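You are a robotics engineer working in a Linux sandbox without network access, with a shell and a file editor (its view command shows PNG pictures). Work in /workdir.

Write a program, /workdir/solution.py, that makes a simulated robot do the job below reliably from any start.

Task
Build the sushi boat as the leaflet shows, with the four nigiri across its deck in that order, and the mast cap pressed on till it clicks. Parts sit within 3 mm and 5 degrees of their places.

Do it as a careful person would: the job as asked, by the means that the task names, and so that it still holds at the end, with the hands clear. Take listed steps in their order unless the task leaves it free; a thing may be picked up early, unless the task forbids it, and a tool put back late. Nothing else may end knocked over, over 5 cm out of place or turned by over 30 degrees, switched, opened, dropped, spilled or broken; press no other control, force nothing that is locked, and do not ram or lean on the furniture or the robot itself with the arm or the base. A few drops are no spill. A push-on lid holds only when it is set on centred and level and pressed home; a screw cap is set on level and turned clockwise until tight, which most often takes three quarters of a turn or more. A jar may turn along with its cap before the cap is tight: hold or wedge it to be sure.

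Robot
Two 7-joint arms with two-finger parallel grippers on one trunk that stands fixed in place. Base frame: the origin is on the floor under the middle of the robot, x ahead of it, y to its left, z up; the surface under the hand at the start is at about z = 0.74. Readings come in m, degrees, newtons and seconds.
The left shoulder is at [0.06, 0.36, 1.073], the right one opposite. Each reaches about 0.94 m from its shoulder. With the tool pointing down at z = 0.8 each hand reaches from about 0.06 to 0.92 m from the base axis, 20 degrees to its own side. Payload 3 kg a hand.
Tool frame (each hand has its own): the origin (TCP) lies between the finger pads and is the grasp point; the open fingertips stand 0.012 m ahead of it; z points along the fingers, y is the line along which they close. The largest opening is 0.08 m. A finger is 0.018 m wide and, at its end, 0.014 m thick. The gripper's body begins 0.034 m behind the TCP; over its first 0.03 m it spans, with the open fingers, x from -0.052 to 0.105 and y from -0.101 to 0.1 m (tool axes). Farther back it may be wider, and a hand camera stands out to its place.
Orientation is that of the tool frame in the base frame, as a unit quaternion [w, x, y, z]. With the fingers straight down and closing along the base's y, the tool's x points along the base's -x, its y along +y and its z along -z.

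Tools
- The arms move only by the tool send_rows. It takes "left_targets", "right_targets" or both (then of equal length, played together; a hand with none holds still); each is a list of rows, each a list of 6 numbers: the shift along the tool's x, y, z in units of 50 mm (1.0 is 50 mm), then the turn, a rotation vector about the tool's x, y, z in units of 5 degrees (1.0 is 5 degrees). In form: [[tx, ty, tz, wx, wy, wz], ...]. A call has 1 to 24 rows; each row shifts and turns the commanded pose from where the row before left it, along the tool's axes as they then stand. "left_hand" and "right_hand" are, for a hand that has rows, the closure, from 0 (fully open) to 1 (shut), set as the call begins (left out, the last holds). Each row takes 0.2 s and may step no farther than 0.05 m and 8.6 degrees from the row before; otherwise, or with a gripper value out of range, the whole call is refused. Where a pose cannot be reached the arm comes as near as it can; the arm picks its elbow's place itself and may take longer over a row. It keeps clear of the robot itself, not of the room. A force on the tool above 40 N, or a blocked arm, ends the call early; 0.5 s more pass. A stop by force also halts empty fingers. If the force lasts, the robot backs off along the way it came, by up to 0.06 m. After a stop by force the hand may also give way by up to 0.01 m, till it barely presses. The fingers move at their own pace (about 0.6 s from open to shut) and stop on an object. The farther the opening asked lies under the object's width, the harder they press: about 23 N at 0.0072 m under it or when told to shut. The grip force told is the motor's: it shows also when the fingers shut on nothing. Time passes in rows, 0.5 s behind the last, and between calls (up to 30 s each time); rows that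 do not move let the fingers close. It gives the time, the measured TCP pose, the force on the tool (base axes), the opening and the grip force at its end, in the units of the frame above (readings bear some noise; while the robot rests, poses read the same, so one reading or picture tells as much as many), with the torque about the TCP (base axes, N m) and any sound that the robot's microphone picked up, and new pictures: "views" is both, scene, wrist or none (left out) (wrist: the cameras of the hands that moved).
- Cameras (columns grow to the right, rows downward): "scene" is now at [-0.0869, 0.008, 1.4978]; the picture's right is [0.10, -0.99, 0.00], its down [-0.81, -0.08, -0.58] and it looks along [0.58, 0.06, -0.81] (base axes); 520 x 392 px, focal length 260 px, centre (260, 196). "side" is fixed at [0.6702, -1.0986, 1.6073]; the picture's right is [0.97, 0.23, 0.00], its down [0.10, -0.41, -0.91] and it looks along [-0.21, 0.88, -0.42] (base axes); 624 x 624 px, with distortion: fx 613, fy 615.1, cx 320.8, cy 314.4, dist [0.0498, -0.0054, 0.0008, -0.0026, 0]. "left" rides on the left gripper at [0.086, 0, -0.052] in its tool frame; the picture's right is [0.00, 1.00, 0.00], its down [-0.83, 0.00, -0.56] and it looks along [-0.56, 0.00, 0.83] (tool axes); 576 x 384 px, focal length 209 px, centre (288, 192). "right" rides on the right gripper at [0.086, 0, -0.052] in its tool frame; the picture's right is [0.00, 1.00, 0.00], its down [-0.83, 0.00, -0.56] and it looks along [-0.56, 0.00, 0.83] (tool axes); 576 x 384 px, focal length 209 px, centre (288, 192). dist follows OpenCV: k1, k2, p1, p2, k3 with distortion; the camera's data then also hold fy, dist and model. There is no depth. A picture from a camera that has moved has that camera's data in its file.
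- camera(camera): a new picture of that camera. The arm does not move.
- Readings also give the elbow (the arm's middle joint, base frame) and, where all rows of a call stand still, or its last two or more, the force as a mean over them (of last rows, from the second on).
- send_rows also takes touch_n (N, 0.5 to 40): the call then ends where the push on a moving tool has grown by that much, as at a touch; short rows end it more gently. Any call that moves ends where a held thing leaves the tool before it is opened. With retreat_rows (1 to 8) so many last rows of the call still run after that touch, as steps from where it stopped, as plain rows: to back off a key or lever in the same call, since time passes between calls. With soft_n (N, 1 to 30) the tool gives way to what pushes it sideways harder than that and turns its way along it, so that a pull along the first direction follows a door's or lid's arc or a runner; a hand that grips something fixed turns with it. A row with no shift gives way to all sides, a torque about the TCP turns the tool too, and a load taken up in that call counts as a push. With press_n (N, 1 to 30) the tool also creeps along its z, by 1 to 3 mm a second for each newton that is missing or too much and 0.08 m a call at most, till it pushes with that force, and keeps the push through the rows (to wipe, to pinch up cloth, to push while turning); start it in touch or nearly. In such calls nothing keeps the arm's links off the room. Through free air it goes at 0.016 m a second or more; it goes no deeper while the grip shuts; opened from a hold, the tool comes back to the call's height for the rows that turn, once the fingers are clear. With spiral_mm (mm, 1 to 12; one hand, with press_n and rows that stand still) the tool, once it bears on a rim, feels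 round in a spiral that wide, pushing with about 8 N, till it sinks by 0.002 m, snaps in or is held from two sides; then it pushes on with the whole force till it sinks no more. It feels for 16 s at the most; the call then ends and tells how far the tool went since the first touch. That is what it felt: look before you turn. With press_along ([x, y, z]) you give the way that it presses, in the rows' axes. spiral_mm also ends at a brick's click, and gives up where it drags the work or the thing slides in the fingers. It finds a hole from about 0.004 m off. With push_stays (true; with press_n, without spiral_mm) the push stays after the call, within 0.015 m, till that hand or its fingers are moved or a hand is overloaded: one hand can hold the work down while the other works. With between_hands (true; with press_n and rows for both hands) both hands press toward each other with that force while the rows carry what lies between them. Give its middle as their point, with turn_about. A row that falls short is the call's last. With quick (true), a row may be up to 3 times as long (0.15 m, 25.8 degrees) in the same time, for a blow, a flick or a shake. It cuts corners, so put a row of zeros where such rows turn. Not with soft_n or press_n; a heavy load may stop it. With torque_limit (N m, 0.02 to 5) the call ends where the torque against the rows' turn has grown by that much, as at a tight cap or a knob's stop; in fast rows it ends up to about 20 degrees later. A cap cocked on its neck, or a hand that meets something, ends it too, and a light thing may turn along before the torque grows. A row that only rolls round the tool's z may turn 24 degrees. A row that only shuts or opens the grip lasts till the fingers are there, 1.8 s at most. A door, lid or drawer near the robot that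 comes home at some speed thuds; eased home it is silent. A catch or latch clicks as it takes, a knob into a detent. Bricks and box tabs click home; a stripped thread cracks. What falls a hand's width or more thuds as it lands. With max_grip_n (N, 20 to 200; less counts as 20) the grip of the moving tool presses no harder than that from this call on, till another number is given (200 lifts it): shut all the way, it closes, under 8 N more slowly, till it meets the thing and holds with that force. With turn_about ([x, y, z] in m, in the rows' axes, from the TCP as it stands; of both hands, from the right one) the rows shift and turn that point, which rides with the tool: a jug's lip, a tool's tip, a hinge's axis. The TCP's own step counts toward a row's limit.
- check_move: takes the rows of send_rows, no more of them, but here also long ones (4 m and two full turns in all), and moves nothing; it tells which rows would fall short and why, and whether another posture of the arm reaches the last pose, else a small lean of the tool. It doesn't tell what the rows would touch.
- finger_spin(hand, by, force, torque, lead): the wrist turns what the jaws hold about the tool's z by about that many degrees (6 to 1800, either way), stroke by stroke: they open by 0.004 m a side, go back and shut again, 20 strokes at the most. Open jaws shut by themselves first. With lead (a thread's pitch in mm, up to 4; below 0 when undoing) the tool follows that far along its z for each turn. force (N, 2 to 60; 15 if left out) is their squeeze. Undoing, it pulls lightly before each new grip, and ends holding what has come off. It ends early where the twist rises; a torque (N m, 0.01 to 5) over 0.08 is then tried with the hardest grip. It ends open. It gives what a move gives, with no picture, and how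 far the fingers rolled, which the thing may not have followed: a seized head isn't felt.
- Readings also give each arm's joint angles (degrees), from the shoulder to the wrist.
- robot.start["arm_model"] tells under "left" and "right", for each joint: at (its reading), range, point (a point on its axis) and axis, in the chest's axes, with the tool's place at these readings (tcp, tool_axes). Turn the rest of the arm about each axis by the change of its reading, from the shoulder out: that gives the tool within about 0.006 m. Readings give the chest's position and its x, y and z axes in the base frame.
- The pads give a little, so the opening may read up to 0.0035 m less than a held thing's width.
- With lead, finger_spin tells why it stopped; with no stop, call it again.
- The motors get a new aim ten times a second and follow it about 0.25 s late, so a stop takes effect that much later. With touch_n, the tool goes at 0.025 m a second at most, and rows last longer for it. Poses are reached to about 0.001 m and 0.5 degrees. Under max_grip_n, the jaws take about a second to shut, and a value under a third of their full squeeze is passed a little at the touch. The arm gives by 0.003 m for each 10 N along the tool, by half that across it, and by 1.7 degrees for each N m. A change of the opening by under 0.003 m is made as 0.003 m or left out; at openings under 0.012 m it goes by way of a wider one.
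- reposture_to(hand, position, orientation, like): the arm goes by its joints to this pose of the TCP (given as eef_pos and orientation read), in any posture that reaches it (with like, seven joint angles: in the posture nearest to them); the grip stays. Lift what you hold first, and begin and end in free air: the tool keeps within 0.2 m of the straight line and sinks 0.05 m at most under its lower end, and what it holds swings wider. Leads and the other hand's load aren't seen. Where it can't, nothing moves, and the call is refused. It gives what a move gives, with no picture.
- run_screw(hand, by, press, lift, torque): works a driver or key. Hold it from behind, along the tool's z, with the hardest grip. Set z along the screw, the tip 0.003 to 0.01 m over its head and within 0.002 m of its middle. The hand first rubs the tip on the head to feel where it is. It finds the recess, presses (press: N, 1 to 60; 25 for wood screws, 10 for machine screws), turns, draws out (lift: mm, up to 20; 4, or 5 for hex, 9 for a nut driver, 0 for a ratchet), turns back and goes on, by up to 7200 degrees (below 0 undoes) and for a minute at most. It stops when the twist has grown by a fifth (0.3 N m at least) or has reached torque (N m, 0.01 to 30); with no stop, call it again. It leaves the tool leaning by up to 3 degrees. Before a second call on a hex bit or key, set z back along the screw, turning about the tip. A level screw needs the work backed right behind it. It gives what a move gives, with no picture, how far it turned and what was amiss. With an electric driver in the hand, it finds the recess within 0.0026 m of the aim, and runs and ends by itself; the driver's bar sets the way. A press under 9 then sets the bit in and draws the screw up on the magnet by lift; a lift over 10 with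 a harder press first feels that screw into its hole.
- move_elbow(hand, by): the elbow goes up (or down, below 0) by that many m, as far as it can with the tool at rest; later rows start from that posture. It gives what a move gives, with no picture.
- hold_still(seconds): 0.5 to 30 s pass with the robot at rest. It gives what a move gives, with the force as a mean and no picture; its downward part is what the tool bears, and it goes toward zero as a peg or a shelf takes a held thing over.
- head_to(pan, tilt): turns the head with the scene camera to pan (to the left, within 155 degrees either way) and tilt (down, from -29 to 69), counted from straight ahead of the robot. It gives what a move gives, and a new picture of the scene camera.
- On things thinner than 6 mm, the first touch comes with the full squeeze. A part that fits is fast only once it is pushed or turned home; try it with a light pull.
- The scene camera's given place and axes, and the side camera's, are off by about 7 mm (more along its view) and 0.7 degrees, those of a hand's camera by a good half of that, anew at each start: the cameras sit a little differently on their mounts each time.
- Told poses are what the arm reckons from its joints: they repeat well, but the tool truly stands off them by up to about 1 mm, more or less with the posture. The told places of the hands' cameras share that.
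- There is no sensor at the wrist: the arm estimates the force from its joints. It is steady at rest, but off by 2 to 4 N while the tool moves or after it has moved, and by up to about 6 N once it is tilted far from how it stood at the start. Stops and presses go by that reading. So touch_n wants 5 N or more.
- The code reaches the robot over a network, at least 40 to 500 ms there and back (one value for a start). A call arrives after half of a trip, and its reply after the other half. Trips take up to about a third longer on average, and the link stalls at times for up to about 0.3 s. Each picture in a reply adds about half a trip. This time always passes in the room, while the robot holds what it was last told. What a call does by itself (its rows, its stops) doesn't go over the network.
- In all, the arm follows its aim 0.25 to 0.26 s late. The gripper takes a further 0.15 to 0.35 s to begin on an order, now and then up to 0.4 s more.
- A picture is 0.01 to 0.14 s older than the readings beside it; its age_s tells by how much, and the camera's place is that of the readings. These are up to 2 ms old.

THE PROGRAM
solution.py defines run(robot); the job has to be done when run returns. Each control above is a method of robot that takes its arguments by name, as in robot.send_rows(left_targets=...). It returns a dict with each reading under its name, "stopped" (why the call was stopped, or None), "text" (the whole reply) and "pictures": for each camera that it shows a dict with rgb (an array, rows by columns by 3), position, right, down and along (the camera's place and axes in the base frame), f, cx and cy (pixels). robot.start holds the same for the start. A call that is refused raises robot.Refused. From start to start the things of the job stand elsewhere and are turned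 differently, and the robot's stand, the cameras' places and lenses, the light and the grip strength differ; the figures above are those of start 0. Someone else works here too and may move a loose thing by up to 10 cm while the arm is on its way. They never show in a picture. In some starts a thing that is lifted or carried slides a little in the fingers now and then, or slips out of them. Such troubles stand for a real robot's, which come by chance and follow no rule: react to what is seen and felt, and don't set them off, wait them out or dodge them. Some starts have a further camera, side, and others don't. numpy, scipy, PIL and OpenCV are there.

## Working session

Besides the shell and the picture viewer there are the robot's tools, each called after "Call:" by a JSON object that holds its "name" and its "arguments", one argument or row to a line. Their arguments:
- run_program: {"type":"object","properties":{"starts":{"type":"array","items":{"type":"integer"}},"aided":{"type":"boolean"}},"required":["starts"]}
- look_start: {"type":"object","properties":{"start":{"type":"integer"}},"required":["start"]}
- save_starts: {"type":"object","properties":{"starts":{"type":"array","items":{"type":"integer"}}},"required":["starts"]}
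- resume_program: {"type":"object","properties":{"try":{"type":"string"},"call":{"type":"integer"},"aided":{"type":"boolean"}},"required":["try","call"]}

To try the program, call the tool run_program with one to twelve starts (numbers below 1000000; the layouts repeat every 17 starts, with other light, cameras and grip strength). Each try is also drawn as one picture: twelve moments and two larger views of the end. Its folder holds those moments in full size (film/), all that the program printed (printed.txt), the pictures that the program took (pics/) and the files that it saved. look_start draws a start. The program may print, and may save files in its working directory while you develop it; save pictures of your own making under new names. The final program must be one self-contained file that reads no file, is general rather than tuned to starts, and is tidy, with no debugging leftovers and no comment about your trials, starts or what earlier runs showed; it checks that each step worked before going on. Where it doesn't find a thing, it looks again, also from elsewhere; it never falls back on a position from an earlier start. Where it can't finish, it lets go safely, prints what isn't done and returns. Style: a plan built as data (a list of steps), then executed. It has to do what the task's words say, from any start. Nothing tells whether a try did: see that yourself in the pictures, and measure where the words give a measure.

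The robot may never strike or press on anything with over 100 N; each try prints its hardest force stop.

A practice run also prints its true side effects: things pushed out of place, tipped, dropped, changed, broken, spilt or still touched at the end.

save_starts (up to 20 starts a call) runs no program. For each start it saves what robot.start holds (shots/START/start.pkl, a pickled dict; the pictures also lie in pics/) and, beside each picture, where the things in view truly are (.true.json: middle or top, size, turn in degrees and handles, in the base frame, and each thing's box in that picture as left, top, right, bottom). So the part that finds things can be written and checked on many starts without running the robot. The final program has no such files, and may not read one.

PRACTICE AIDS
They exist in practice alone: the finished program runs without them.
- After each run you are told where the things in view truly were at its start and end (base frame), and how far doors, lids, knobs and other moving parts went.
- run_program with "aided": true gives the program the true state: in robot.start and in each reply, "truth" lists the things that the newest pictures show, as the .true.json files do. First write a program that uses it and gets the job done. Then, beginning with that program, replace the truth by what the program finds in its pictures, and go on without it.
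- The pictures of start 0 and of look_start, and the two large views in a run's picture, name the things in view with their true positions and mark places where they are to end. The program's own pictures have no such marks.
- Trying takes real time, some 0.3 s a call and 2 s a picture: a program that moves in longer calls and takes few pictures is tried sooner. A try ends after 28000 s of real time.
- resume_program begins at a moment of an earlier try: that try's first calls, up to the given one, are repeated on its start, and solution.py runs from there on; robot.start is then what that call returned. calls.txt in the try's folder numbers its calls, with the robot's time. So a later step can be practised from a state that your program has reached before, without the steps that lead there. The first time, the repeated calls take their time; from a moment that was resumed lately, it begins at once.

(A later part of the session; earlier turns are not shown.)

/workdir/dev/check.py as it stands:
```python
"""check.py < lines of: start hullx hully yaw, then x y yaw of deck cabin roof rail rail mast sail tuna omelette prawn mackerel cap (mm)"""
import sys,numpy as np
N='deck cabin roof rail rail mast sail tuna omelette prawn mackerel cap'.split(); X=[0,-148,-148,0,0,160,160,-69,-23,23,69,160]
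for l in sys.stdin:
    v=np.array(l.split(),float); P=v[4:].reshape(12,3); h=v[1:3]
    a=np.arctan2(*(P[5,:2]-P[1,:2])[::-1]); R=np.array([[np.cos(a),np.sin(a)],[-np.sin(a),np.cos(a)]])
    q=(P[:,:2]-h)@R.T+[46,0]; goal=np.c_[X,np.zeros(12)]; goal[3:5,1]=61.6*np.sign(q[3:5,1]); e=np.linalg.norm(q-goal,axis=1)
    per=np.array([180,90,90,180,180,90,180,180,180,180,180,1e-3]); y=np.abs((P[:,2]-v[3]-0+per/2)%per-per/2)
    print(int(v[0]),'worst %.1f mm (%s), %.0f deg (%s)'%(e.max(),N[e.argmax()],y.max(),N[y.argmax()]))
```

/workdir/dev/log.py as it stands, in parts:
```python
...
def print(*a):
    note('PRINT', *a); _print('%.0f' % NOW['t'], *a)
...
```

Call:
{"name": "run_program", "arguments": {
  "starts": [235,236,237,238,239,240,241,242]
}}

```text
start 235: the program ran to its end; ended at 1354 s after 755 calls; force stops 0; side effects: none; picture: runs/066_start235/film.png
truly, at the start (base frame, m): boat hull middle [0.667, 0.007, 0.782], turned -89.0 degrees; bamboo deck middle [0.468, 0.025, 0.754], turned 98.0 degrees; boat cabin middle [0.742, 0.344, 0.763], turned -46.0 degrees; cabin roof middle [0.652, 0.448, 0.756], turned -102.0 degrees; boat railing middle [0.409, -0.261, 0.752], turned -114.0 degrees; boat railing middle [0.502, -0.382, 0.752], turned 80.0 degrees; boat mast middle [0.575, -0.335, 0.834], turned -90.0 degrees; boat sail middle [0.66, -0.297, 0.809], turned -90.0 degrees; tuna nigiri middle [0.386, 0.439, 0.753], turned -159.0 degrees; omelette nigiri middle [0.381, 0.333, 0.753], turned -150.0 degrees; prawn nigiri middle [0.538, 0.299, 0.753], turned 23.0 degrees; mackerel nigiri middle [0.462, 0.434, 0.76], turned -165.0 degrees; mast cap middle [0.494, -0.25, 0.749], turned -146.0 degrees; sushi slate middle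 [0.46, 0.3, 0.746], turned -90.0 degrees; sushi boat leaflet middle [0.893, -0.033, 0.873], turned -82.0 degrees
truly, at the end (base frame, m): boat hull middle [0.667, 0.007, 0.782], turned -89.0 degrees; bamboo deck middle [0.666, 0.053, 0.794], turned -89.0 degrees; boat cabin middle [0.666, 0.201, 0.815], turned -180.0 degrees; cabin roof middle [0.666, 0.2, 0.846], turned 0.0 degrees; boat railing middle [0.605, 0.053, 0.804], turned -89.0 degrees; boat railing middle [0.729, 0.054, 0.804], turned 91.0 degrees; boat mast middle [0.668, -0.107, 0.87], turned -89.0 degrees; boat sail middle [0.669, -0.108, 0.903], turned -90.0 degrees; tuna nigiri middle [0.666, 0.122, 0.805], turned 91.0 degrees; omelette nigiri middle [0.666, 0.076, 0.805], turned 91.0 degrees; prawn nigiri middle [0.666, 0.03, 0.805], turned 91.0 degrees; mackerel nigiri middle [0.668, -0.015, 0.805], turned 90.0 degrees; mast cap middle [0.668, -0.107, 0.965], turned 130.0 degrees; sushi slate middle [0.46, 0.3, 0.746], turned -90.0 degrees
Setback: the deck did not go home
Setback: the mackerel is no longer there

start 236: the program ran to its end; ended at 1828 s after 1006 calls; force stops 0; side effects: none; picture: runs/066_start236/film.png
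truly, at the start (base frame, m): boat hull middle [0.618, -0.05, 0.782], turned -86.0 degrees; bamboo deck middle [0.443, 0.008, 0.754], turned -78.0 degrees; boat cabin middle [0.582, 0.47, 0.763], turned 164.0 degrees; cabin roof middle [0.68, 0.405, 0.756], turned 6.0 degrees; boat railing middle [0.401, -0.282, 0.752], turned -76.0 degrees; boat railing middle [0.476, -0.291, 0.752], turned -101.0 degrees; boat mast middle [0.575, -0.385, 0.834], turned -90.0 degrees; boat sail middle [0.66, -0.347, 0.809], turned -90.0 degrees; tuna nigiri middle [0.557, 0.231, 0.753], turned -87.0 degrees; omelette nigiri middle [0.428, 0.392, 0.753], turned 126.0 degrees; prawn nigiri middle [0.379, 0.298, 0.753], turned -143.0 degrees; mackerel nigiri middle [0.422, 0.167, 0.765], turned 70.0 degrees; mast cap middle [0.667, -0.458, 0.749], turned -3.0 degrees; sushi slate middle [0.46, 0.25, 0.746], turned -90.0 degrees; sushi boat leaflet middle [0.861, -0.1, 0.873], turned -81.0 degrees
truly, at the end (base frame, m): boat hull middle [0.618, -0.05, 0.782], turned -86.0 degrees; bamboo deck middle [0.616, -0.004, 0.794], turned 94.0 degrees; boat cabin middle [0.606, 0.144, 0.815], turned -176.0 degrees; cabin roof middle [0.606, 0.144, 0.846], turned 3.0 degrees; boat railing middle [0.554, -0.008, 0.804], turned 94.0 degrees; boat railing middle [0.677, -0.001, 0.804], turned -86.0 degrees; boat mast middle [0.625, -0.164, 0.87], turned -176.0 degrees; boat sail middle [0.625, -0.163, 0.903], turned -86.0 degrees; tuna nigiri middle [0.612, 0.065, 0.805], turned 94.0 degrees; omelette nigiri middle [0.614, 0.02, 0.805], turned 93.0 degrees; prawn nigiri middle [0.617, -0.027, 0.805], turned 93.0 degrees; mackerel nigiri middle [0.62, -0.073, 0.805], turned 94.0 degrees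; mast cap middle [0.625, -0.164, 0.965], turned -32.0 degrees; sushi slate middle [0.46, 0.25, 0.746], turned -90.0 degrees
Setback: the railing did not go home
Setback: stopped in row 2 (left hand): the held thing left the tool; the commanded pose is now the measured one

start 237: the program ran to its end; ended at 1405 s after 752 calls; force stops 0; side effects: none; picture: runs/066_start237/film.png
truly, at the start (base frame, m): boat hull middle [0.66, 0.058, 0.782], turned -91.0 degrees; bamboo deck middle [0.507, 0.054, 0.754], turned -93.0 degrees; boat cabin middle [0.645, 0.353, 0.763], turned -103.0 degrees; cabin roof middle [0.656, 0.501, 0.756], turned 88.0 degrees; boat railing middle [0.78, -0.374, 0.752], turned -145.0 degrees; boat railing middle [0.455, -0.21, 0.752], turned 108.0 degrees; boat mast middle [0.625, -0.285, 0.834], turned -90.0 degrees; boat sail middle [0.71, -0.247, 0.809], turned -90.0 degrees; tuna nigiri middle [0.523, 0.423, 0.765], turned 35.0 degrees; omelette nigiri middle [0.781, 0.236, 0.753], turned 4.0 degrees; prawn nigiri middle [0.433, 0.315, 0.753], turned -14.0 degrees; mackerel nigiri middle [0.732, 0.394, 0.753], turned 81.0 degrees; mast cap middle [0.55, -0.321, 0.749], turned -48.0 degrees; sushi slate middle [0.516, 0.405, 0.746], turned -91.0 degrees
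truly, at the end (base frame, m): boat hull middle [0.659, 0.058, 0.782], turned -91.0 degrees; bamboo deck middle [0.659, 0.104, 0.794], turned -91.0 degrees; boat cabin middle [0.662, 0.252, 0.815], turned -1.0 degrees; cabin roof middle [0.662, 0.252, 0.846], turned 179.0 degrees; boat railing middle [0.598, 0.105, 0.804], turned -91.0 degrees; boat railing middle [0.722, 0.104, 0.804], turned 89.0 degrees; boat mast middle [0.658, -0.056, 0.87], turned -91.0 degrees; boat sail middle [0.657, -0.056, 0.903], turned -91.0 degrees; tuna nigiri middle [0.661, 0.174, 0.805], turned 89.0 degrees; omelette nigiri middle [0.659, 0.127, 0.805], turned 89.0 degrees; prawn nigiri middle [0.659, 0.081, 0.805], turned -90.0 degrees; mackerel nigiri middle [0.658, 0.035, 0.805], turned -91.0 degrees; mast cap middle [0.658, -0.056, 0.965], turned 124.0 degrees; sushi slate middle [0.516, 0.405, 0.746], turned -91.0 degrees
Setback: the prawn has slipped
Setback: stopped in row 9 (right hand): the held thing left the tool; the commanded pose is now the measured one

start 238: the program ran to its end; ended at 1758 s after 823 calls; force stops 0; side effects: none; picture: runs/066_start238/film.png
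truly, at the start (base frame, m): boat hull middle [0.5, 0.017, 0.782], turned -89.0 degrees; bamboo deck middle [0.332, -0.029, 0.754], turned 92.0 degrees; boat cabin middle [0.508, 0.307, 0.763], turned -22.0 degrees; cabin roof middle [0.614, 0.463, 0.756], turned -170.0 degrees; boat railing middle [0.362, -0.233, 0.752], turned 115.0 degrees; boat railing middle [0.353, -0.342, 0.752], turned -180.0 degrees; boat mast middle [0.475, -0.335, 0.834], turned -90.0 degrees; boat sail middle [0.56, -0.297, 0.809], turned -90.0 degrees; tuna nigiri middle [0.271, 0.404, 0.753], turned -174.0 degrees; omelette nigiri middle [0.36, 0.448, 0.759], turned -171.0 degrees; prawn nigiri middle [0.584, 0.318, 0.753], turned -128.0 degrees; mackerel nigiri middle [0.528, 0.384, 0.753], turned -113.0 degrees; mast cap middle [0.613, -0.232, 0.749], turned 76.0 degrees; sushi boat leaflet middle [0.786, 0.045, 0.873], turned -100.0 degrees; sushi slate middle [0.354, 0.309, 0.746], turned -90.0 degrees
truly, at the end (base frame, m): boat hull middle [0.5, 0.017, 0.782], turned -89.0 degrees; bamboo deck middle [0.499, 0.063, 0.794], turned -89.0 degrees; boat cabin middle [0.497, 0.211, 0.815], turned 91.0 degrees; cabin roof middle [0.496, 0.211, 0.846], turned -89.0 degrees; boat railing middle [0.561, 0.065, 0.804], turned 91.0 degrees; boat railing middle [0.437, 0.063, 0.804], turned -89.0 degrees; boat mast middle [0.502, -0.096, 0.87], turned 91.0 degrees; boat sail middle [0.502, -0.096, 0.903], turned -89.0 degrees; tuna nigiri middle [0.498, 0.133, 0.805], turned -89.0 degrees; omelette nigiri middle [0.499, 0.087, 0.805], turned 91.0 degrees; prawn nigiri middle [0.499, 0.04, 0.805], turned -89.0 degrees; mackerel nigiri middle [0.5, -0.007, 0.805], turned 92.0 degrees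; mast cap middle [0.502, -0.096, 0.965], turned 22.0 degrees; sushi slate middle [0.354, 0.309, 0.746], turned -90.0 degrees
Setback: found no free way
Setback: found no free way
Setback: stopped (left hand): the held thing left the tool; the commanded pose is now the measured one

start 239: the program ran to its end; ended at 1626 s after 818 calls; force stops 0; side effects: none; picture: runs/066_start239/film.png
truly, at the start (base frame, m): boat hull middle [0.557, 0.006, 0.782], turned -89.0 degrees; bamboo deck middle [0.379, -0.004, 0.754], turned -87.0 degrees; boat cabin middle [0.543, 0.298, 0.763], turned -140.0 degrees; cabin roof middle [0.445, 0.477, 0.756], turned 3.0 degrees; boat railing middle [0.487, -0.403, 0.752], turned -176.0 degrees; boat railing middle [0.395, -0.258, 0.752], turned -84.0 degrees; boat mast middle [0.525, -0.335, 0.834], turned -90.0 degrees; boat sail middle [0.61, -0.297, 0.809], turned -90.0 degrees; tuna nigiri middle [0.513, 0.484, 0.753], turned -160.0 degrees; omelette nigiri middle [0.371, 0.304, 0.765], turned 102.0 degrees; prawn nigiri middle [0.339, 0.441, 0.753], turned -103.0 degrees; mackerel nigiri middle [0.648, 0.378, 0.753], turned 49.0 degrees; mast cap middle [0.67, -0.373, 0.749], turned -160.0 degrees; sushi slate middle [0.413, 0.283, 0.746], turned -89.0 degrees; sushi boat leaflet middle [0.838, 0.042, 0.873], turned -91.0 degrees
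truly, at the end (base frame, m): boat hull middle [0.558, 0.006, 0.782], turned -89.0 degrees; bamboo deck middle [0.557, 0.052, 0.794], turned 91.0 degrees; boat cabin middle [0.553, 0.2, 0.815], turned 91.0 degrees; cabin roof middle [0.553, 0.2, 0.846], turned 91.0 degrees; boat railing middle [0.496, 0.05, 0.804], turned 91.0 degrees; boat railing middle [0.618, 0.054, 0.804], turned -89.0 degrees; boat mast middle [0.56, -0.108, 0.87], turned -89.0 degrees; boat sail middle [0.56, -0.107, 0.903], turned -89.0 degrees; tuna nigiri middle [0.556, 0.121, 0.805], turned -88.0 degrees; omelette nigiri middle [0.556, 0.075, 0.805], turned 92.0 degrees; prawn nigiri middle [0.557, 0.03, 0.805], turned 91.0 degrees; mackerel nigiri middle [0.558, -0.017, 0.805], turned -89.0 degrees; mast cap middle [0.56, -0.108, 0.965], turned -4.0 degrees; sushi slate middle [0.413, 0.283, 0.746], turned -89.0 degrees
Setback: the deck did not go home

start 240: the program ran to its end; ended at 1296 s after 730 calls; force stops 0; side effects: none; picture: runs/066_start240/film.png
truly, at the start (base frame, m): boat hull middle [0.605, 0.024, 0.782], turned -90.0 degrees; bamboo deck middle [0.458, -0.065, 0.754], turned -90.0 degrees; boat cabin middle [0.571, 0.301, 0.763], turned 154.0 degrees; cabin roof middle [0.597, 0.471, 0.756], turned 114.0 degrees; boat railing middle [0.376, -0.298, 0.752], turned 92.0 degrees; boat railing middle [0.482, -0.296, 0.752], turned 82.0 degrees; boat mast middle [0.575, -0.335, 0.834], turned -90.0 degrees; boat sail middle [0.66, -0.297, 0.809], turned -90.0 degrees; tuna nigiri middle [0.641, 0.39, 0.753], turned 1.0 degrees; omelette nigiri middle [0.393, 0.44, 0.753], turned -70.0 degrees; prawn nigiri middle [0.393, 0.254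, 0.753], turned 176.0 degrees; mackerel nigiri middle [0.664, 0.3, 0.753], turned -16.0 degrees; mast cap middle [0.765, -0.254, 0.749], turned 61.0 degrees; sushi slate middle [0.46, 0.3, 0.746], turned -90.0 degrees; sushi boat leaflet middle [0.897, 0.031, 0.873], turned -95.0 degrees
truly, at the end (base frame, m): boat hull middle [0.605, 0.024, 0.782], turned -90.0 degrees; bamboo deck middle [0.604, 0.07, 0.794], turned -90.0 degrees; boat cabin middle [0.605, 0.218, 0.815], turned -90.0 degrees; cabin roof middle [0.604, 0.219, 0.846], turned 90.0 degrees; boat railing middle [0.543, 0.071, 0.804], turned 90.0 degrees; boat railing middle [0.666, 0.071, 0.804], turned 91.0 degrees; boat mast middle [0.605, -0.09, 0.87], turned -90.0 degrees; boat sail middle [0.605, -0.089, 0.903], turned -90.0 degrees; tuna nigiri middle [0.604, 0.139, 0.805], turned -90.0 degrees; omelette nigiri middle [0.605, 0.093, 0.805], turned -90.0 degrees; prawn nigiri middle [0.605, 0.047, 0.805], turned 90.0 degrees; mackerel nigiri middle [0.605, 0.001, 0.805], turned -90.0 degrees; mast cap middle [0.605, -0.09, 0.965], turned -34.0 degrees; sushi slate middle [0.46, 0.3, 0.746], turned -90.0 degrees
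Setback: the mast has slipped

start 241: the program ran to its end; ended at 1685 s after 874 calls; force stops 0; side effects: none; picture: runs/066_start241/film.png
truly, at the start (base frame, m): boat hull middle [0.573, 0.102, 0.782], turned -87.0 degrees; bamboo deck middle [0.415, 0.094, 0.754], turned -93.0 degrees; boat cabin middle [0.535, 0.434, 0.763], turned 68.0 degrees; cabin roof middle [0.566, 0.584, 0.756], turned 101.0 degrees; boat railing middle [0.334, -0.179, 0.752], turned -95.0 degrees; boat railing middle [0.443, -0.124, 0.752], turned -102.0 degrees; boat mast middle [0.525, -0.235, 0.834], turned -90.0 degrees; boat sail middle [0.61, -0.197, 0.809], turned -90.0 degrees; tuna nigiri middle [0.416, 0.559, 0.753], turned -83.0 degrees; omelette nigiri middle [0.639, 0.437, 0.753], turned -18.0 degrees; prawn nigiri middle [0.376, 0.362, 0.765], turned -20.0 degrees; mackerel nigiri middle [0.64, 0.512, 0.753], turned 120.0 degrees; mast cap middle [0.705, -0.161, 0.749], turned 54.0 degrees; sushi slate middle [0.388, 0.406, 0.746], turned -94.0 degrees
truly, at the end (base frame, m): boat hull middle [0.573, 0.102, 0.782], turned -87.0 degrees; bamboo deck middle [0.57, 0.149, 0.794], turned -87.0 degrees; boat cabin middle [0.561, 0.296, 0.815], turned -177.0 degrees; cabin roof middle [0.561, 0.297, 0.846], turned 3.0 degrees; boat railing middle [0.509, 0.145, 0.804], turned -86.0 degrees; boat railing middle [0.632, 0.153, 0.804], turned -87.0 degrees; boat mast middle [0.58, -0.011, 0.87], turned -87.0 degrees; boat sail middle [0.579, -0.012, 0.903], turned -87.0 degrees; tuna nigiri middle [0.565, 0.218, 0.805], turned -86.0 degrees; omelette nigiri middle [0.568, 0.172, 0.805], turned -86.0 degrees; prawn nigiri middle [0.571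, 0.126, 0.805], turned -86.0 degrees; mackerel nigiri middle [0.574, 0.079, 0.805], turned 94.0 degrees; mast cap middle [0.58, -0.011, 0.965], turned 93.0 degrees; sushi slate middle [0.388, 0.406, 0.746], turned -94.0 degrees

start 242: the program ran to its end; ended at 1315 s after 713 calls; force stops 0; side effects: none; picture: runs/066_start242/film.png
truly, at the start (base frame, m): boat hull middle [0.636, 0.089, 0.782], turned -93.0 degrees; bamboo deck middle [0.434, 0.07, 0.754], turned -83.0 degrees; boat cabin middle [0.557, 0.577, 0.763], turned -139.0 degrees; cabin roof middle [0.601, 0.37, 0.756], turned -103.0 degrees; boat railing middle [0.5, -0.167, 0.752], turned 100.0 degrees; boat railing middle [0.44, -0.234, 0.752], turned 96.0 degrees; boat mast middle [0.575, -0.285, 0.834], turned -90.0 degrees; boat sail middle [0.66, -0.247, 0.809], turned -90.0 degrees; tuna nigiri middle [0.677, 0.496, 0.753], turned -172.0 degrees; omelette nigiri middle [0.706, 0.379, 0.753], turned 63.0 degrees; prawn nigiri middle [0.465, 0.206, 0.753], turned -100.0 degrees; mackerel nigiri middle [0.458, 0.335, 0.765], turned -6.0 degrees; mast cap middle [0.459, -0.407, 0.749], turned -180.0 degrees; sushi slate middle [0.462, 0.351, 0.746], turned -85.0 degrees
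truly, at the end (base frame, m): boat hull middle [0.636, 0.089, 0.782], turned -93.0 degrees; bamboo deck middle [0.638, 0.135, 0.794], turned -93.0 degrees; boat cabin middle [0.646, 0.283, 0.815], turned 177.0 degrees; cabin roof middle [0.645, 0.282, 0.846], turned -3.0 degrees; boat railing middle [0.576, 0.138, 0.804], turned 87.0 degrees; boat railing middle [0.7, 0.133, 0.804], turned 87.0 degrees; boat mast middle [0.63, -0.025, 0.87], turned -93.0 degrees; boat sail middle [0.63, -0.025, 0.903], turned -93.0 degrees; tuna nigiri middle [0.641, 0.204, 0.805], turned 87.0 degrees; omelette nigiri middle [0.639, 0.158, 0.805], turned 87.0 degrees; prawn nigiri middle [0.637, 0.112, 0.805], turned -92.0 degrees; mackerel nigiri middle [0.635, 0.066, 0.805], turned -92.0 degrees; mast cap middle [0.63, -0.025, 0.965], turned -42.0 degrees; sushi slate middle [0.462, 0.351, 0.746], turned -85.0 degrees
```

```bash
cd /workdir && md5sum solution.py dev/final_candidate6.py runs/060_start218/solution.py runs/061_start234/solution.py runs/066_start242/solution.py && python dev/check.py <<'E'
235 667 7 -89 666 53 -89 666 201 -180 666 200 0 605 53 -89 729 54 91 668 -107 -89 669 -108 -90 666 122 91 666 76 91 666 30 91 668 -15 90 668 -107 130
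236 618 -50 -86 616 -4 94 606 144 -176 606 144 3 554 -8 94 677 -1 -86 625 -164 -176 625 -163 -86 612 65 94 614 20 93 617 -27 93 620 -73 94 625 -164 -32
237 659 58 -91 659 104 -91 662 252 -1 662 252 179 598 105 -91 722 104 89 658 -56 -91 657 -56 -91 661 174 89 659 127 89 659 81 -90 658 35 -91 658 -56 124
238 500 17 -89 499 63 -89 497 211 91 496 211 -89 561 65 91 437 63 -89 502 -96 91 502 -96 -89 498 133 -89 499 87 91 499 40 -89 500 -7 92 502 -96 22
239 558 6 -89 557 52 91 553 200 91 553 200 91 496 50 91 618 54 -89 560 -108 -89 560 -107 -89 556 121 -88 556 75 92 557 30 91 558 -17 -89 560 -108 -4
240 605 24 -90 604 70 -90 605 218 -90 604 219 90 543 71 90 666 71 91 605 -90 -90 605 -89 -90 604 139 -90 605 93 -90 605 47 90 605 1 -90 605 -90 -34
241 573 102 -87 570 149 -87 561 296 -177 561 297 3 509 145 -86 632 153 -87 580 -11 -87 579 -12 -87 565 218 -86 568 172 -86 571 126 -86 574 79 94 580 -11 93
242 636 89 -93 638 135 -93 646 283 177 645 282 -3 576 138 87 700 133 87 630 -25 -93 630 -25 -93 641 204 87 639 158 87 637 112 -92 635 66 -92 630 -25 -42
E
echo "tries that printed Stopped: $(grep -l Stopped runs/06[016]_start*/printed.txt | wc -l)"
echo "tries with a slip or a lost hold:"; grep -l -E "slipped|left the tool" runs/06[016]_start*/printed.txt | wc -l
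cat runs/06[016]_start*/printed.txt | cut -c1-90 | sed -E 's/ in row [0-9]+//; s/\((left|right) hand\)//' | sort | uniq -c | sort -rn
grep -n -E "open\(|pickle|/workdir|truth|^import|^from" solution.py
python - <<'E'
import cv2,glob,numpy as np,os
rows=[]
for d in sorted(glob.glob('runs/066_start*')):
    fs=sorted(glob.glob(d+'/pics/*.png'),key=lambda f:int(os.path.basename(f).split('_')[0]))
    ims=[]
    for f in fs[-7:]:
        im=cv2.resize(cv2.imread(f),(228,152),interpolation=cv2.INTER_AREA); cv2.putText(im,d[-3:]+' '+os.path.basename(f)[:-4],(3,12),0,0.4,(0,255,255),1); ims.append(im)
    rows.append(np.hstack(ims))
cv2.imwrite('v/tails066.png',np.vstack(rows))
E
```

```text
71914972a94011ca40f35c679ec7a71a  solution.py
71914972a94011ca40f35c679ec7a71a  dev/final_candidate6.py
71914972a94011ca40f35c679ec7a71a  runs/060_start218/solution.py
71914972a94011ca40f35c679ec7a71a  runs/061_start234/solution.py
71914972a94011ca40f35c679ec7a71a  runs/066_start242/solution.py
235 worst 1.6 mm (sail), 1 deg (cabin)
236 worst 1.2 mm (omelette), 1 deg (roof)
237 worst 1.1 mm (rail), 1 deg (prawn)
238 worst 1.2 mm (rail), 1 deg (mackerel)
239 worst 1.1 mm (sail), 1 deg (tuna)
240 worst 1.4 mm (roof), 1 deg (rail)
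241 worst 1.5 mm (tuna), 1 deg (rail)
242 worst 1.3 mm (roof), 1 deg (prawn)
tries that printed Stopped: 0
tries with a slip or a lost hold:
8
      6 Setback: found no free way
      3 Setback: the deck did not go home
      2 Setback: the omelette has slipped
      2 Setback: the mackerel is no longer there
      2 Setback: stopped : the held thing left the tool; the commanded pose i
      1 Setback: the railing did not go home
      1 Setback: the prawn has slipped
      1 Setback: the mast has slipped
      1 Setback: stopped : the held thing left the tool; the commanded pose is now the 
      1 Setback: stopped : the held thing left the tool; the commanded pose is now the
      1 Setback: stopped : the held thing left the tool; the commanded pose is
      1 Setback: stopped : the force on the tool changed by as much as was as
      1 Setback: missed the omelette
6:import itertools
7:from collections import Counter
8:from collections.abc import Callable
9:from contextlib import suppress
10:from dataclasses import dataclass, field, replace
11:from functools import cached_property, lru_cache
12:from operator import attrgetter, itemgetter
14:import cv2
15:import numpy as np
16:from scipy.linalg import block_diag
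17:from scipy.ndimage import gaussian_filter1d
18:from scipy.spatial import ConvexHull, cKDTree
19:from scipy.spatial.transform import Rotation
```

View /workdir/v/tails066.png

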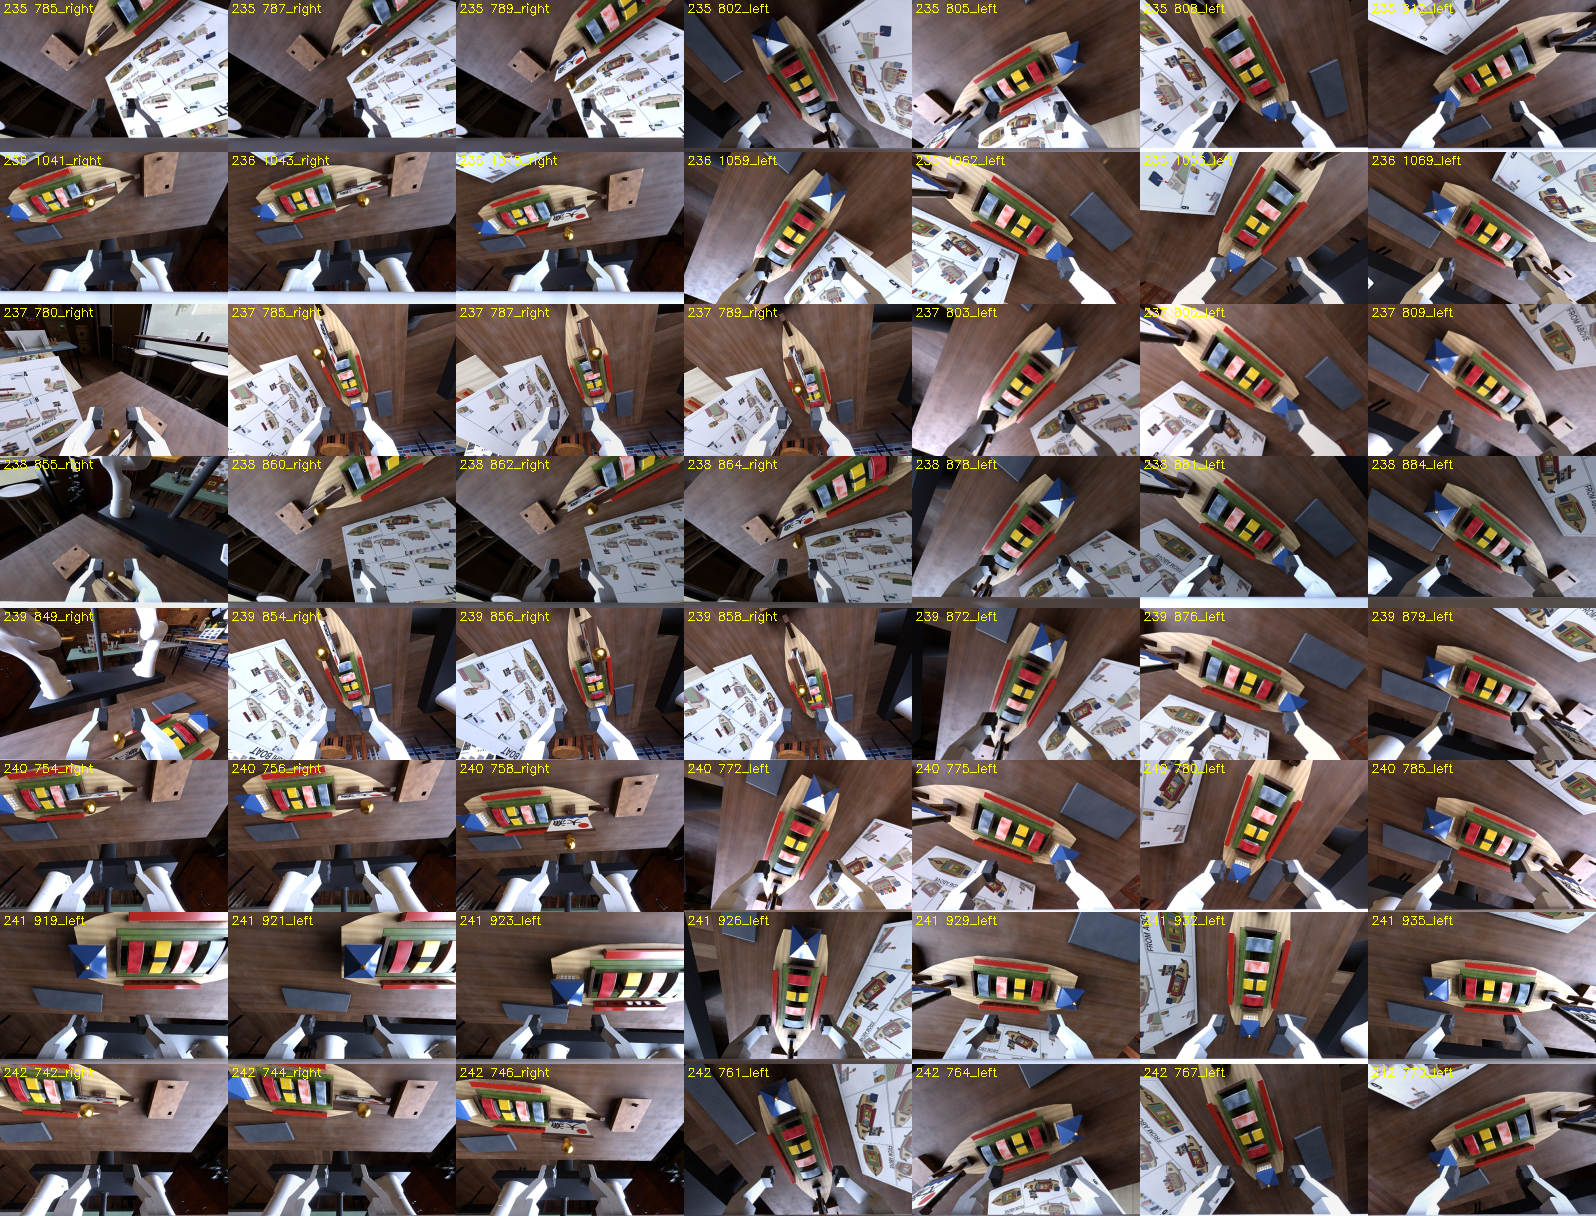

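```bash
cd /workdir && python - <<'E'
import cv2,glob,numpy as np,os
fs=sorted(glob.glob('/workdir/runs/066_start241/pics/*.png'),key=lambda f:int(os.path.basename(f).split('_')[0]))[-60:]
ims=[]
for f in fs:
    im=cv2.resize(cv2.imread(f),(270,180),interpolation=cv2.INTER_AREA); cv2.putText(im,os.path.basename(f)[:-4],(3,14),0,0.5,(0,255,255),1); ims.append(im)
cv2.imwrite('/workdir/v/tail_241.png',np.vstack([np.hstack(ims[i:i+6]) for i in range(0,60,6)]))
E
```

```text
(no output)
```

View /workdir/v/tail_241.png

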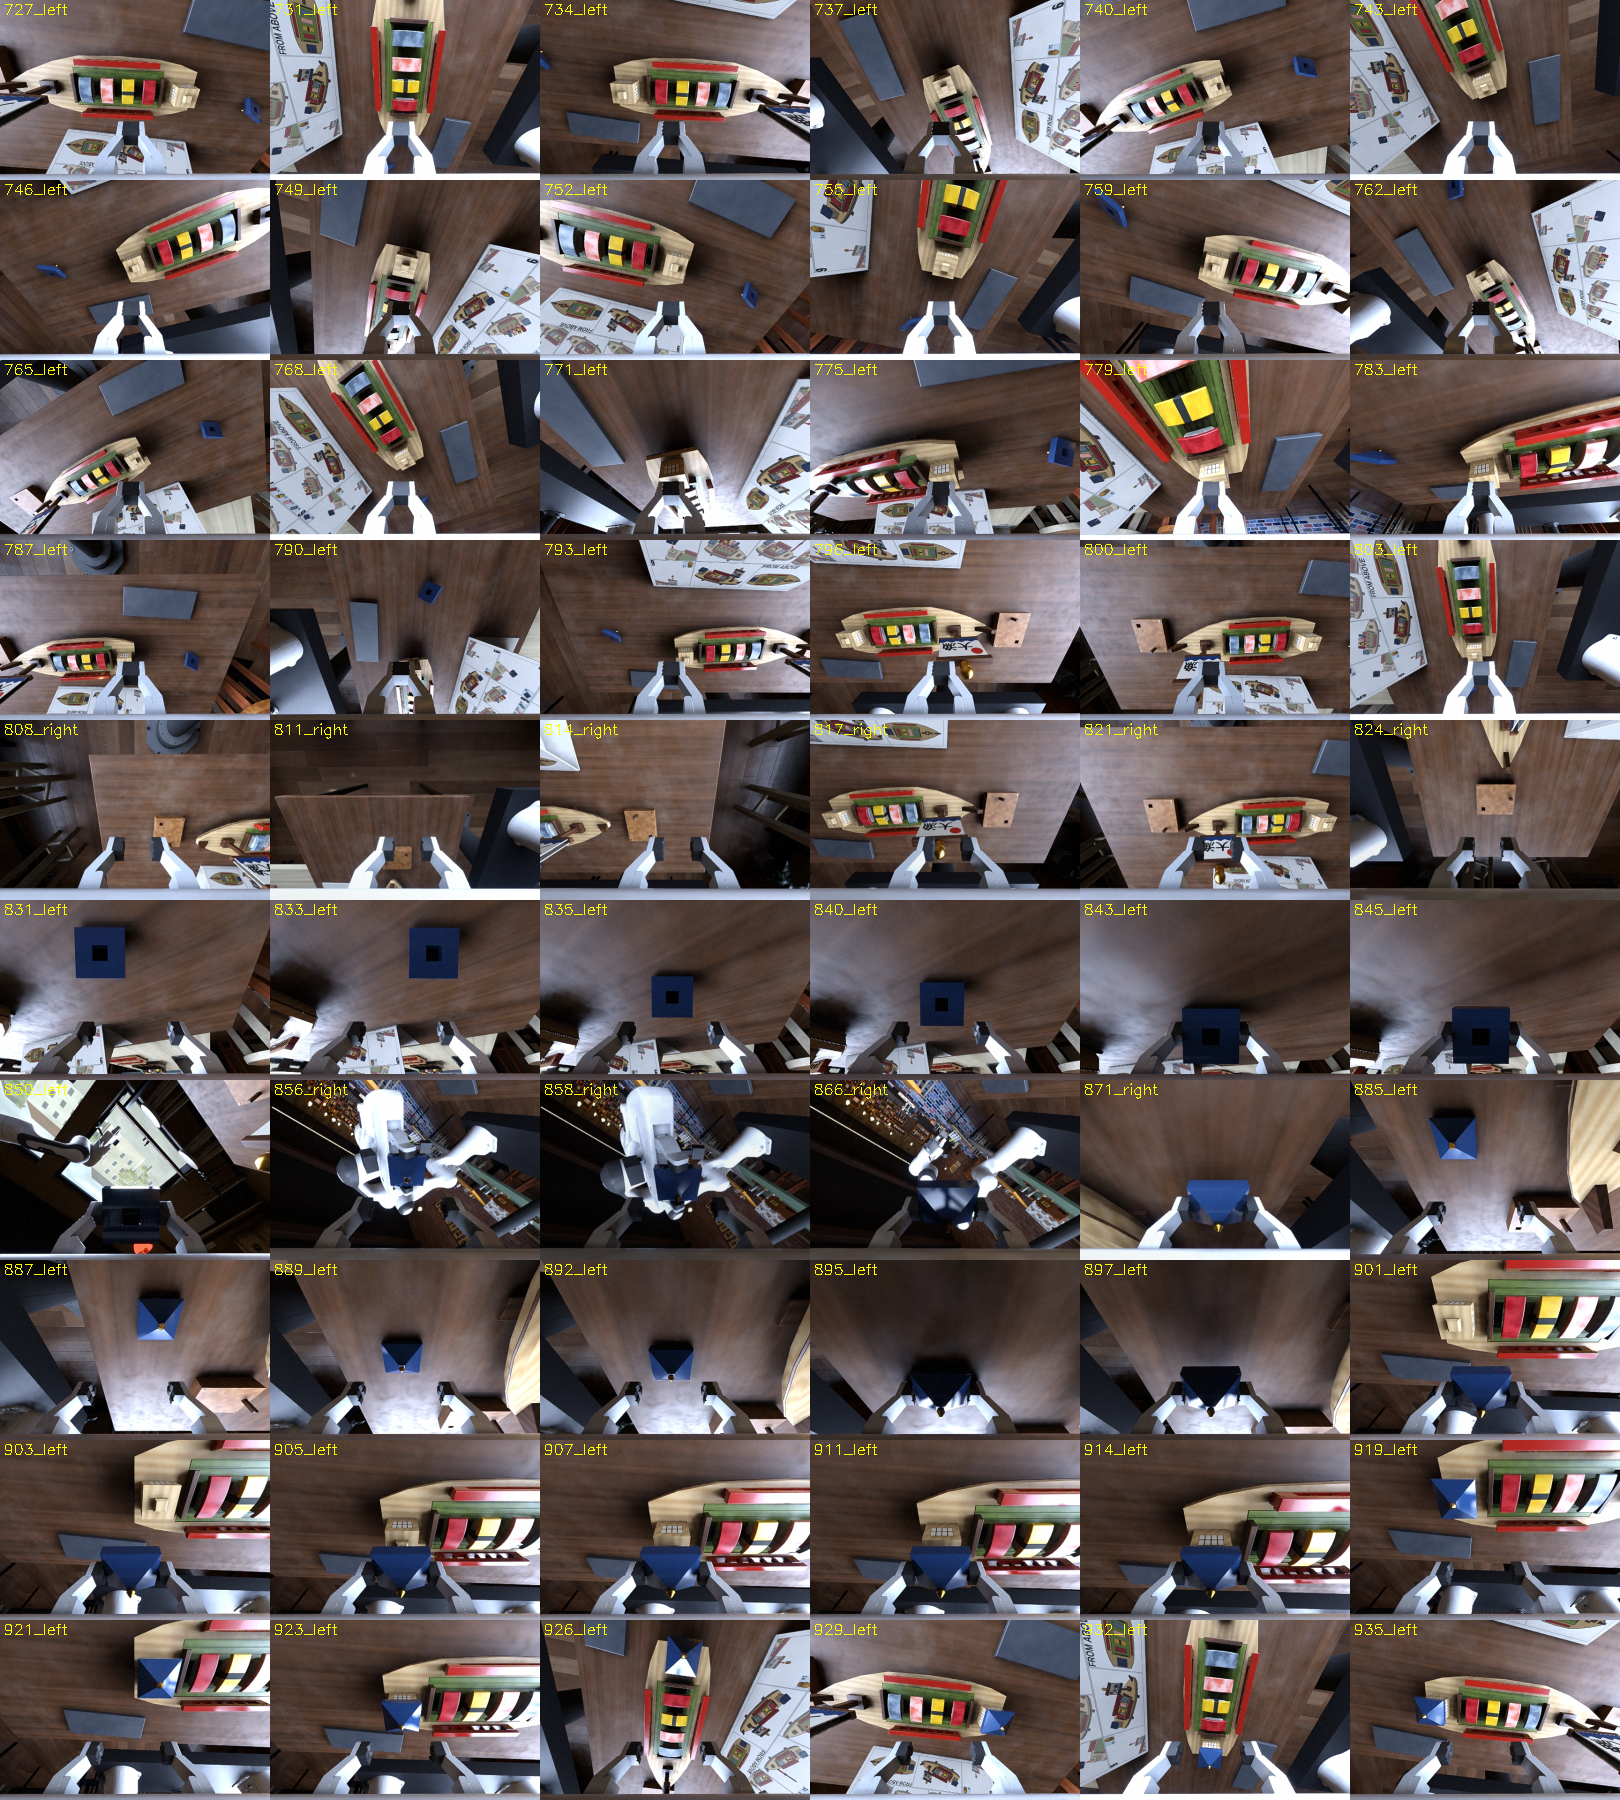

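```bash
cd /workdir && python - <<'E'
import cv2,glob,numpy as np,os
fs=sorted(glob.glob('/workdir/runs/066_start241/pics/*.png'),key=lambda f:int(os.path.basename(f).split('_')[0]))
fs=fs[:-60]; fs=[fs[-40],fs[-30],fs[-22],fs[-16]]+fs[-8:]
ims=[]
for f in fs:
    im=cv2.resize(cv2.imread(f),(384,256),interpolation=cv2.INTER_AREA); cv2.putText(im,os.path.basename(f)[:-4],(3,14),0,0.5,(0,255,255),1); ims.append(im)
cv2.imwrite('/workdir/v/mid_241.png',np.vstack([np.hstack(ims[i:i+4]) for i in range(0,12,4)]))
E
sed -n 645,672p runs/066_start241/calls.txt | paste - - - -
```

```text
645 1174.9 s send_rows	646 1177.0 s send_rows	647 1179.7 s reposture_to	648 1181.8 s reposture_to
649 1183.1 s send_rows	650 1185.2 s reposture_to	651 1187.7 s reposture_to	652 1189.0 s send_rows
653 1189.9 s send_rows	654 1191.7 s send_rows	655 1192.5 s send_rows	656 1194.3 s send_rows
657 1195.2 s send_rows	658 1197.3 s send_rows	659 1199.6 s send_rows	660 1201.7 s send_rows
661 1203.6 s send_rows	662 1206.3 s send_rows	663 1209.0 s send_rows	664 1211.2 s send_rows
665 1213.0 s reposture_to	666 1214.3 s send_rows	667 1215.2 s send_rows	668 1218.2 s reposture_to
669 1219.5 s send_rows	670 1220.3 s send_rows	671 1223.4 s reposture_to	672 1224.7 s send_rows
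```

View /workdir/v/mid_241.png

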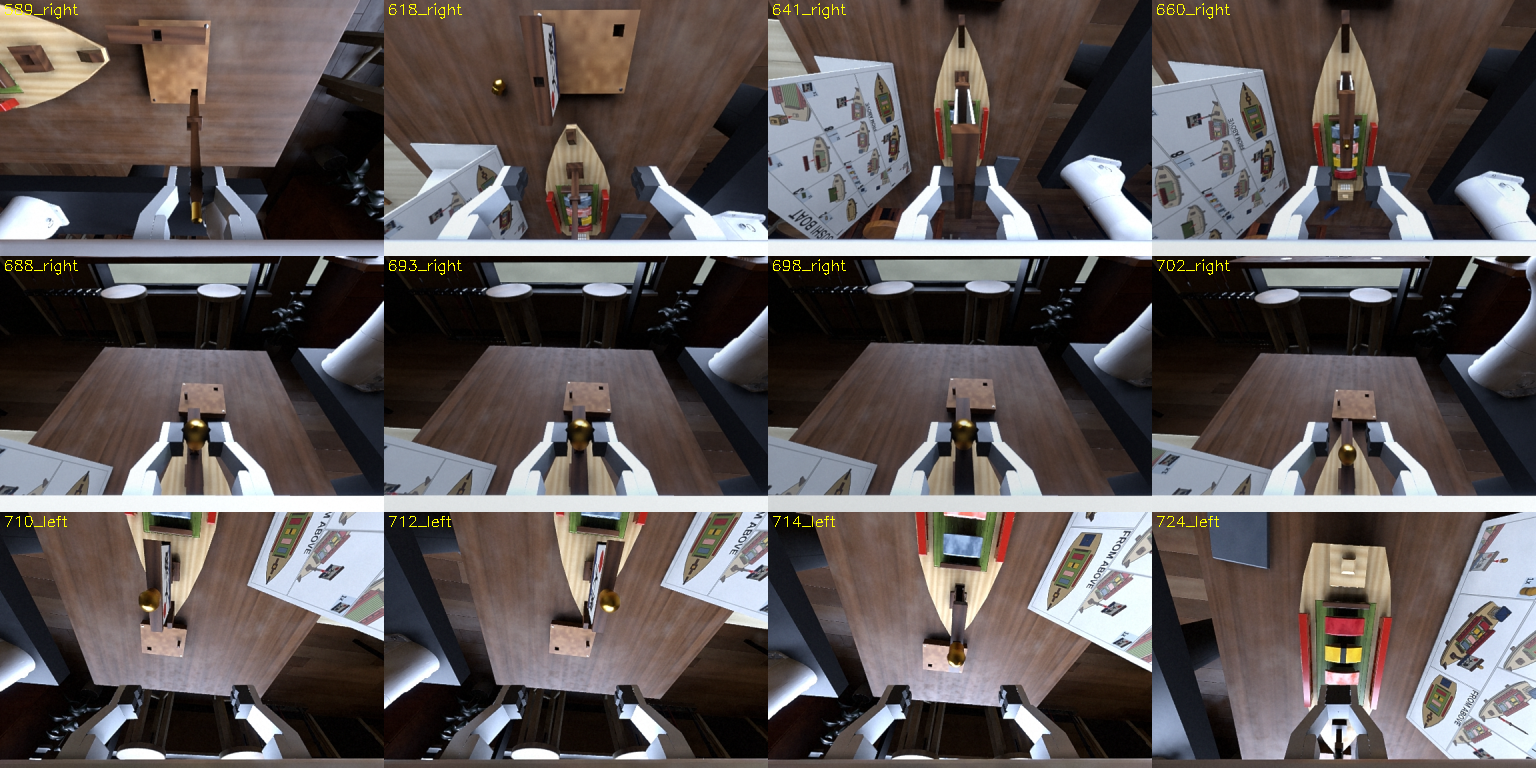

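```bash
cd /workdir && python - <<'E'
import cv2,glob,numpy as np,os
n=lambda f:int(os.path.basename(f).split('_')[0])
fs=sorted(glob.glob('/workdir/runs/066_start241/pics/*.png'),key=n)
fs=[f for f in fs if 555<=n(f)<=660]
print(len(fs))
ims=[]
for f in fs:
    im=cv2.resize(cv2.imread(f),(312,208),interpolation=cv2.INTER_AREA); cv2.putText(im,os.path.basename(f)[:-4],(3,14),0,0.5,(0,255,255),1); ims.append(im)
while len(ims)%6: ims.append(ims[0]*0)
cv2.imwrite('/workdir/v/when_241.png',np.vstack([np.hstack(ims[i:i+6]) for i in range(0,len(ims),6)]))
E
```

```text
35
```

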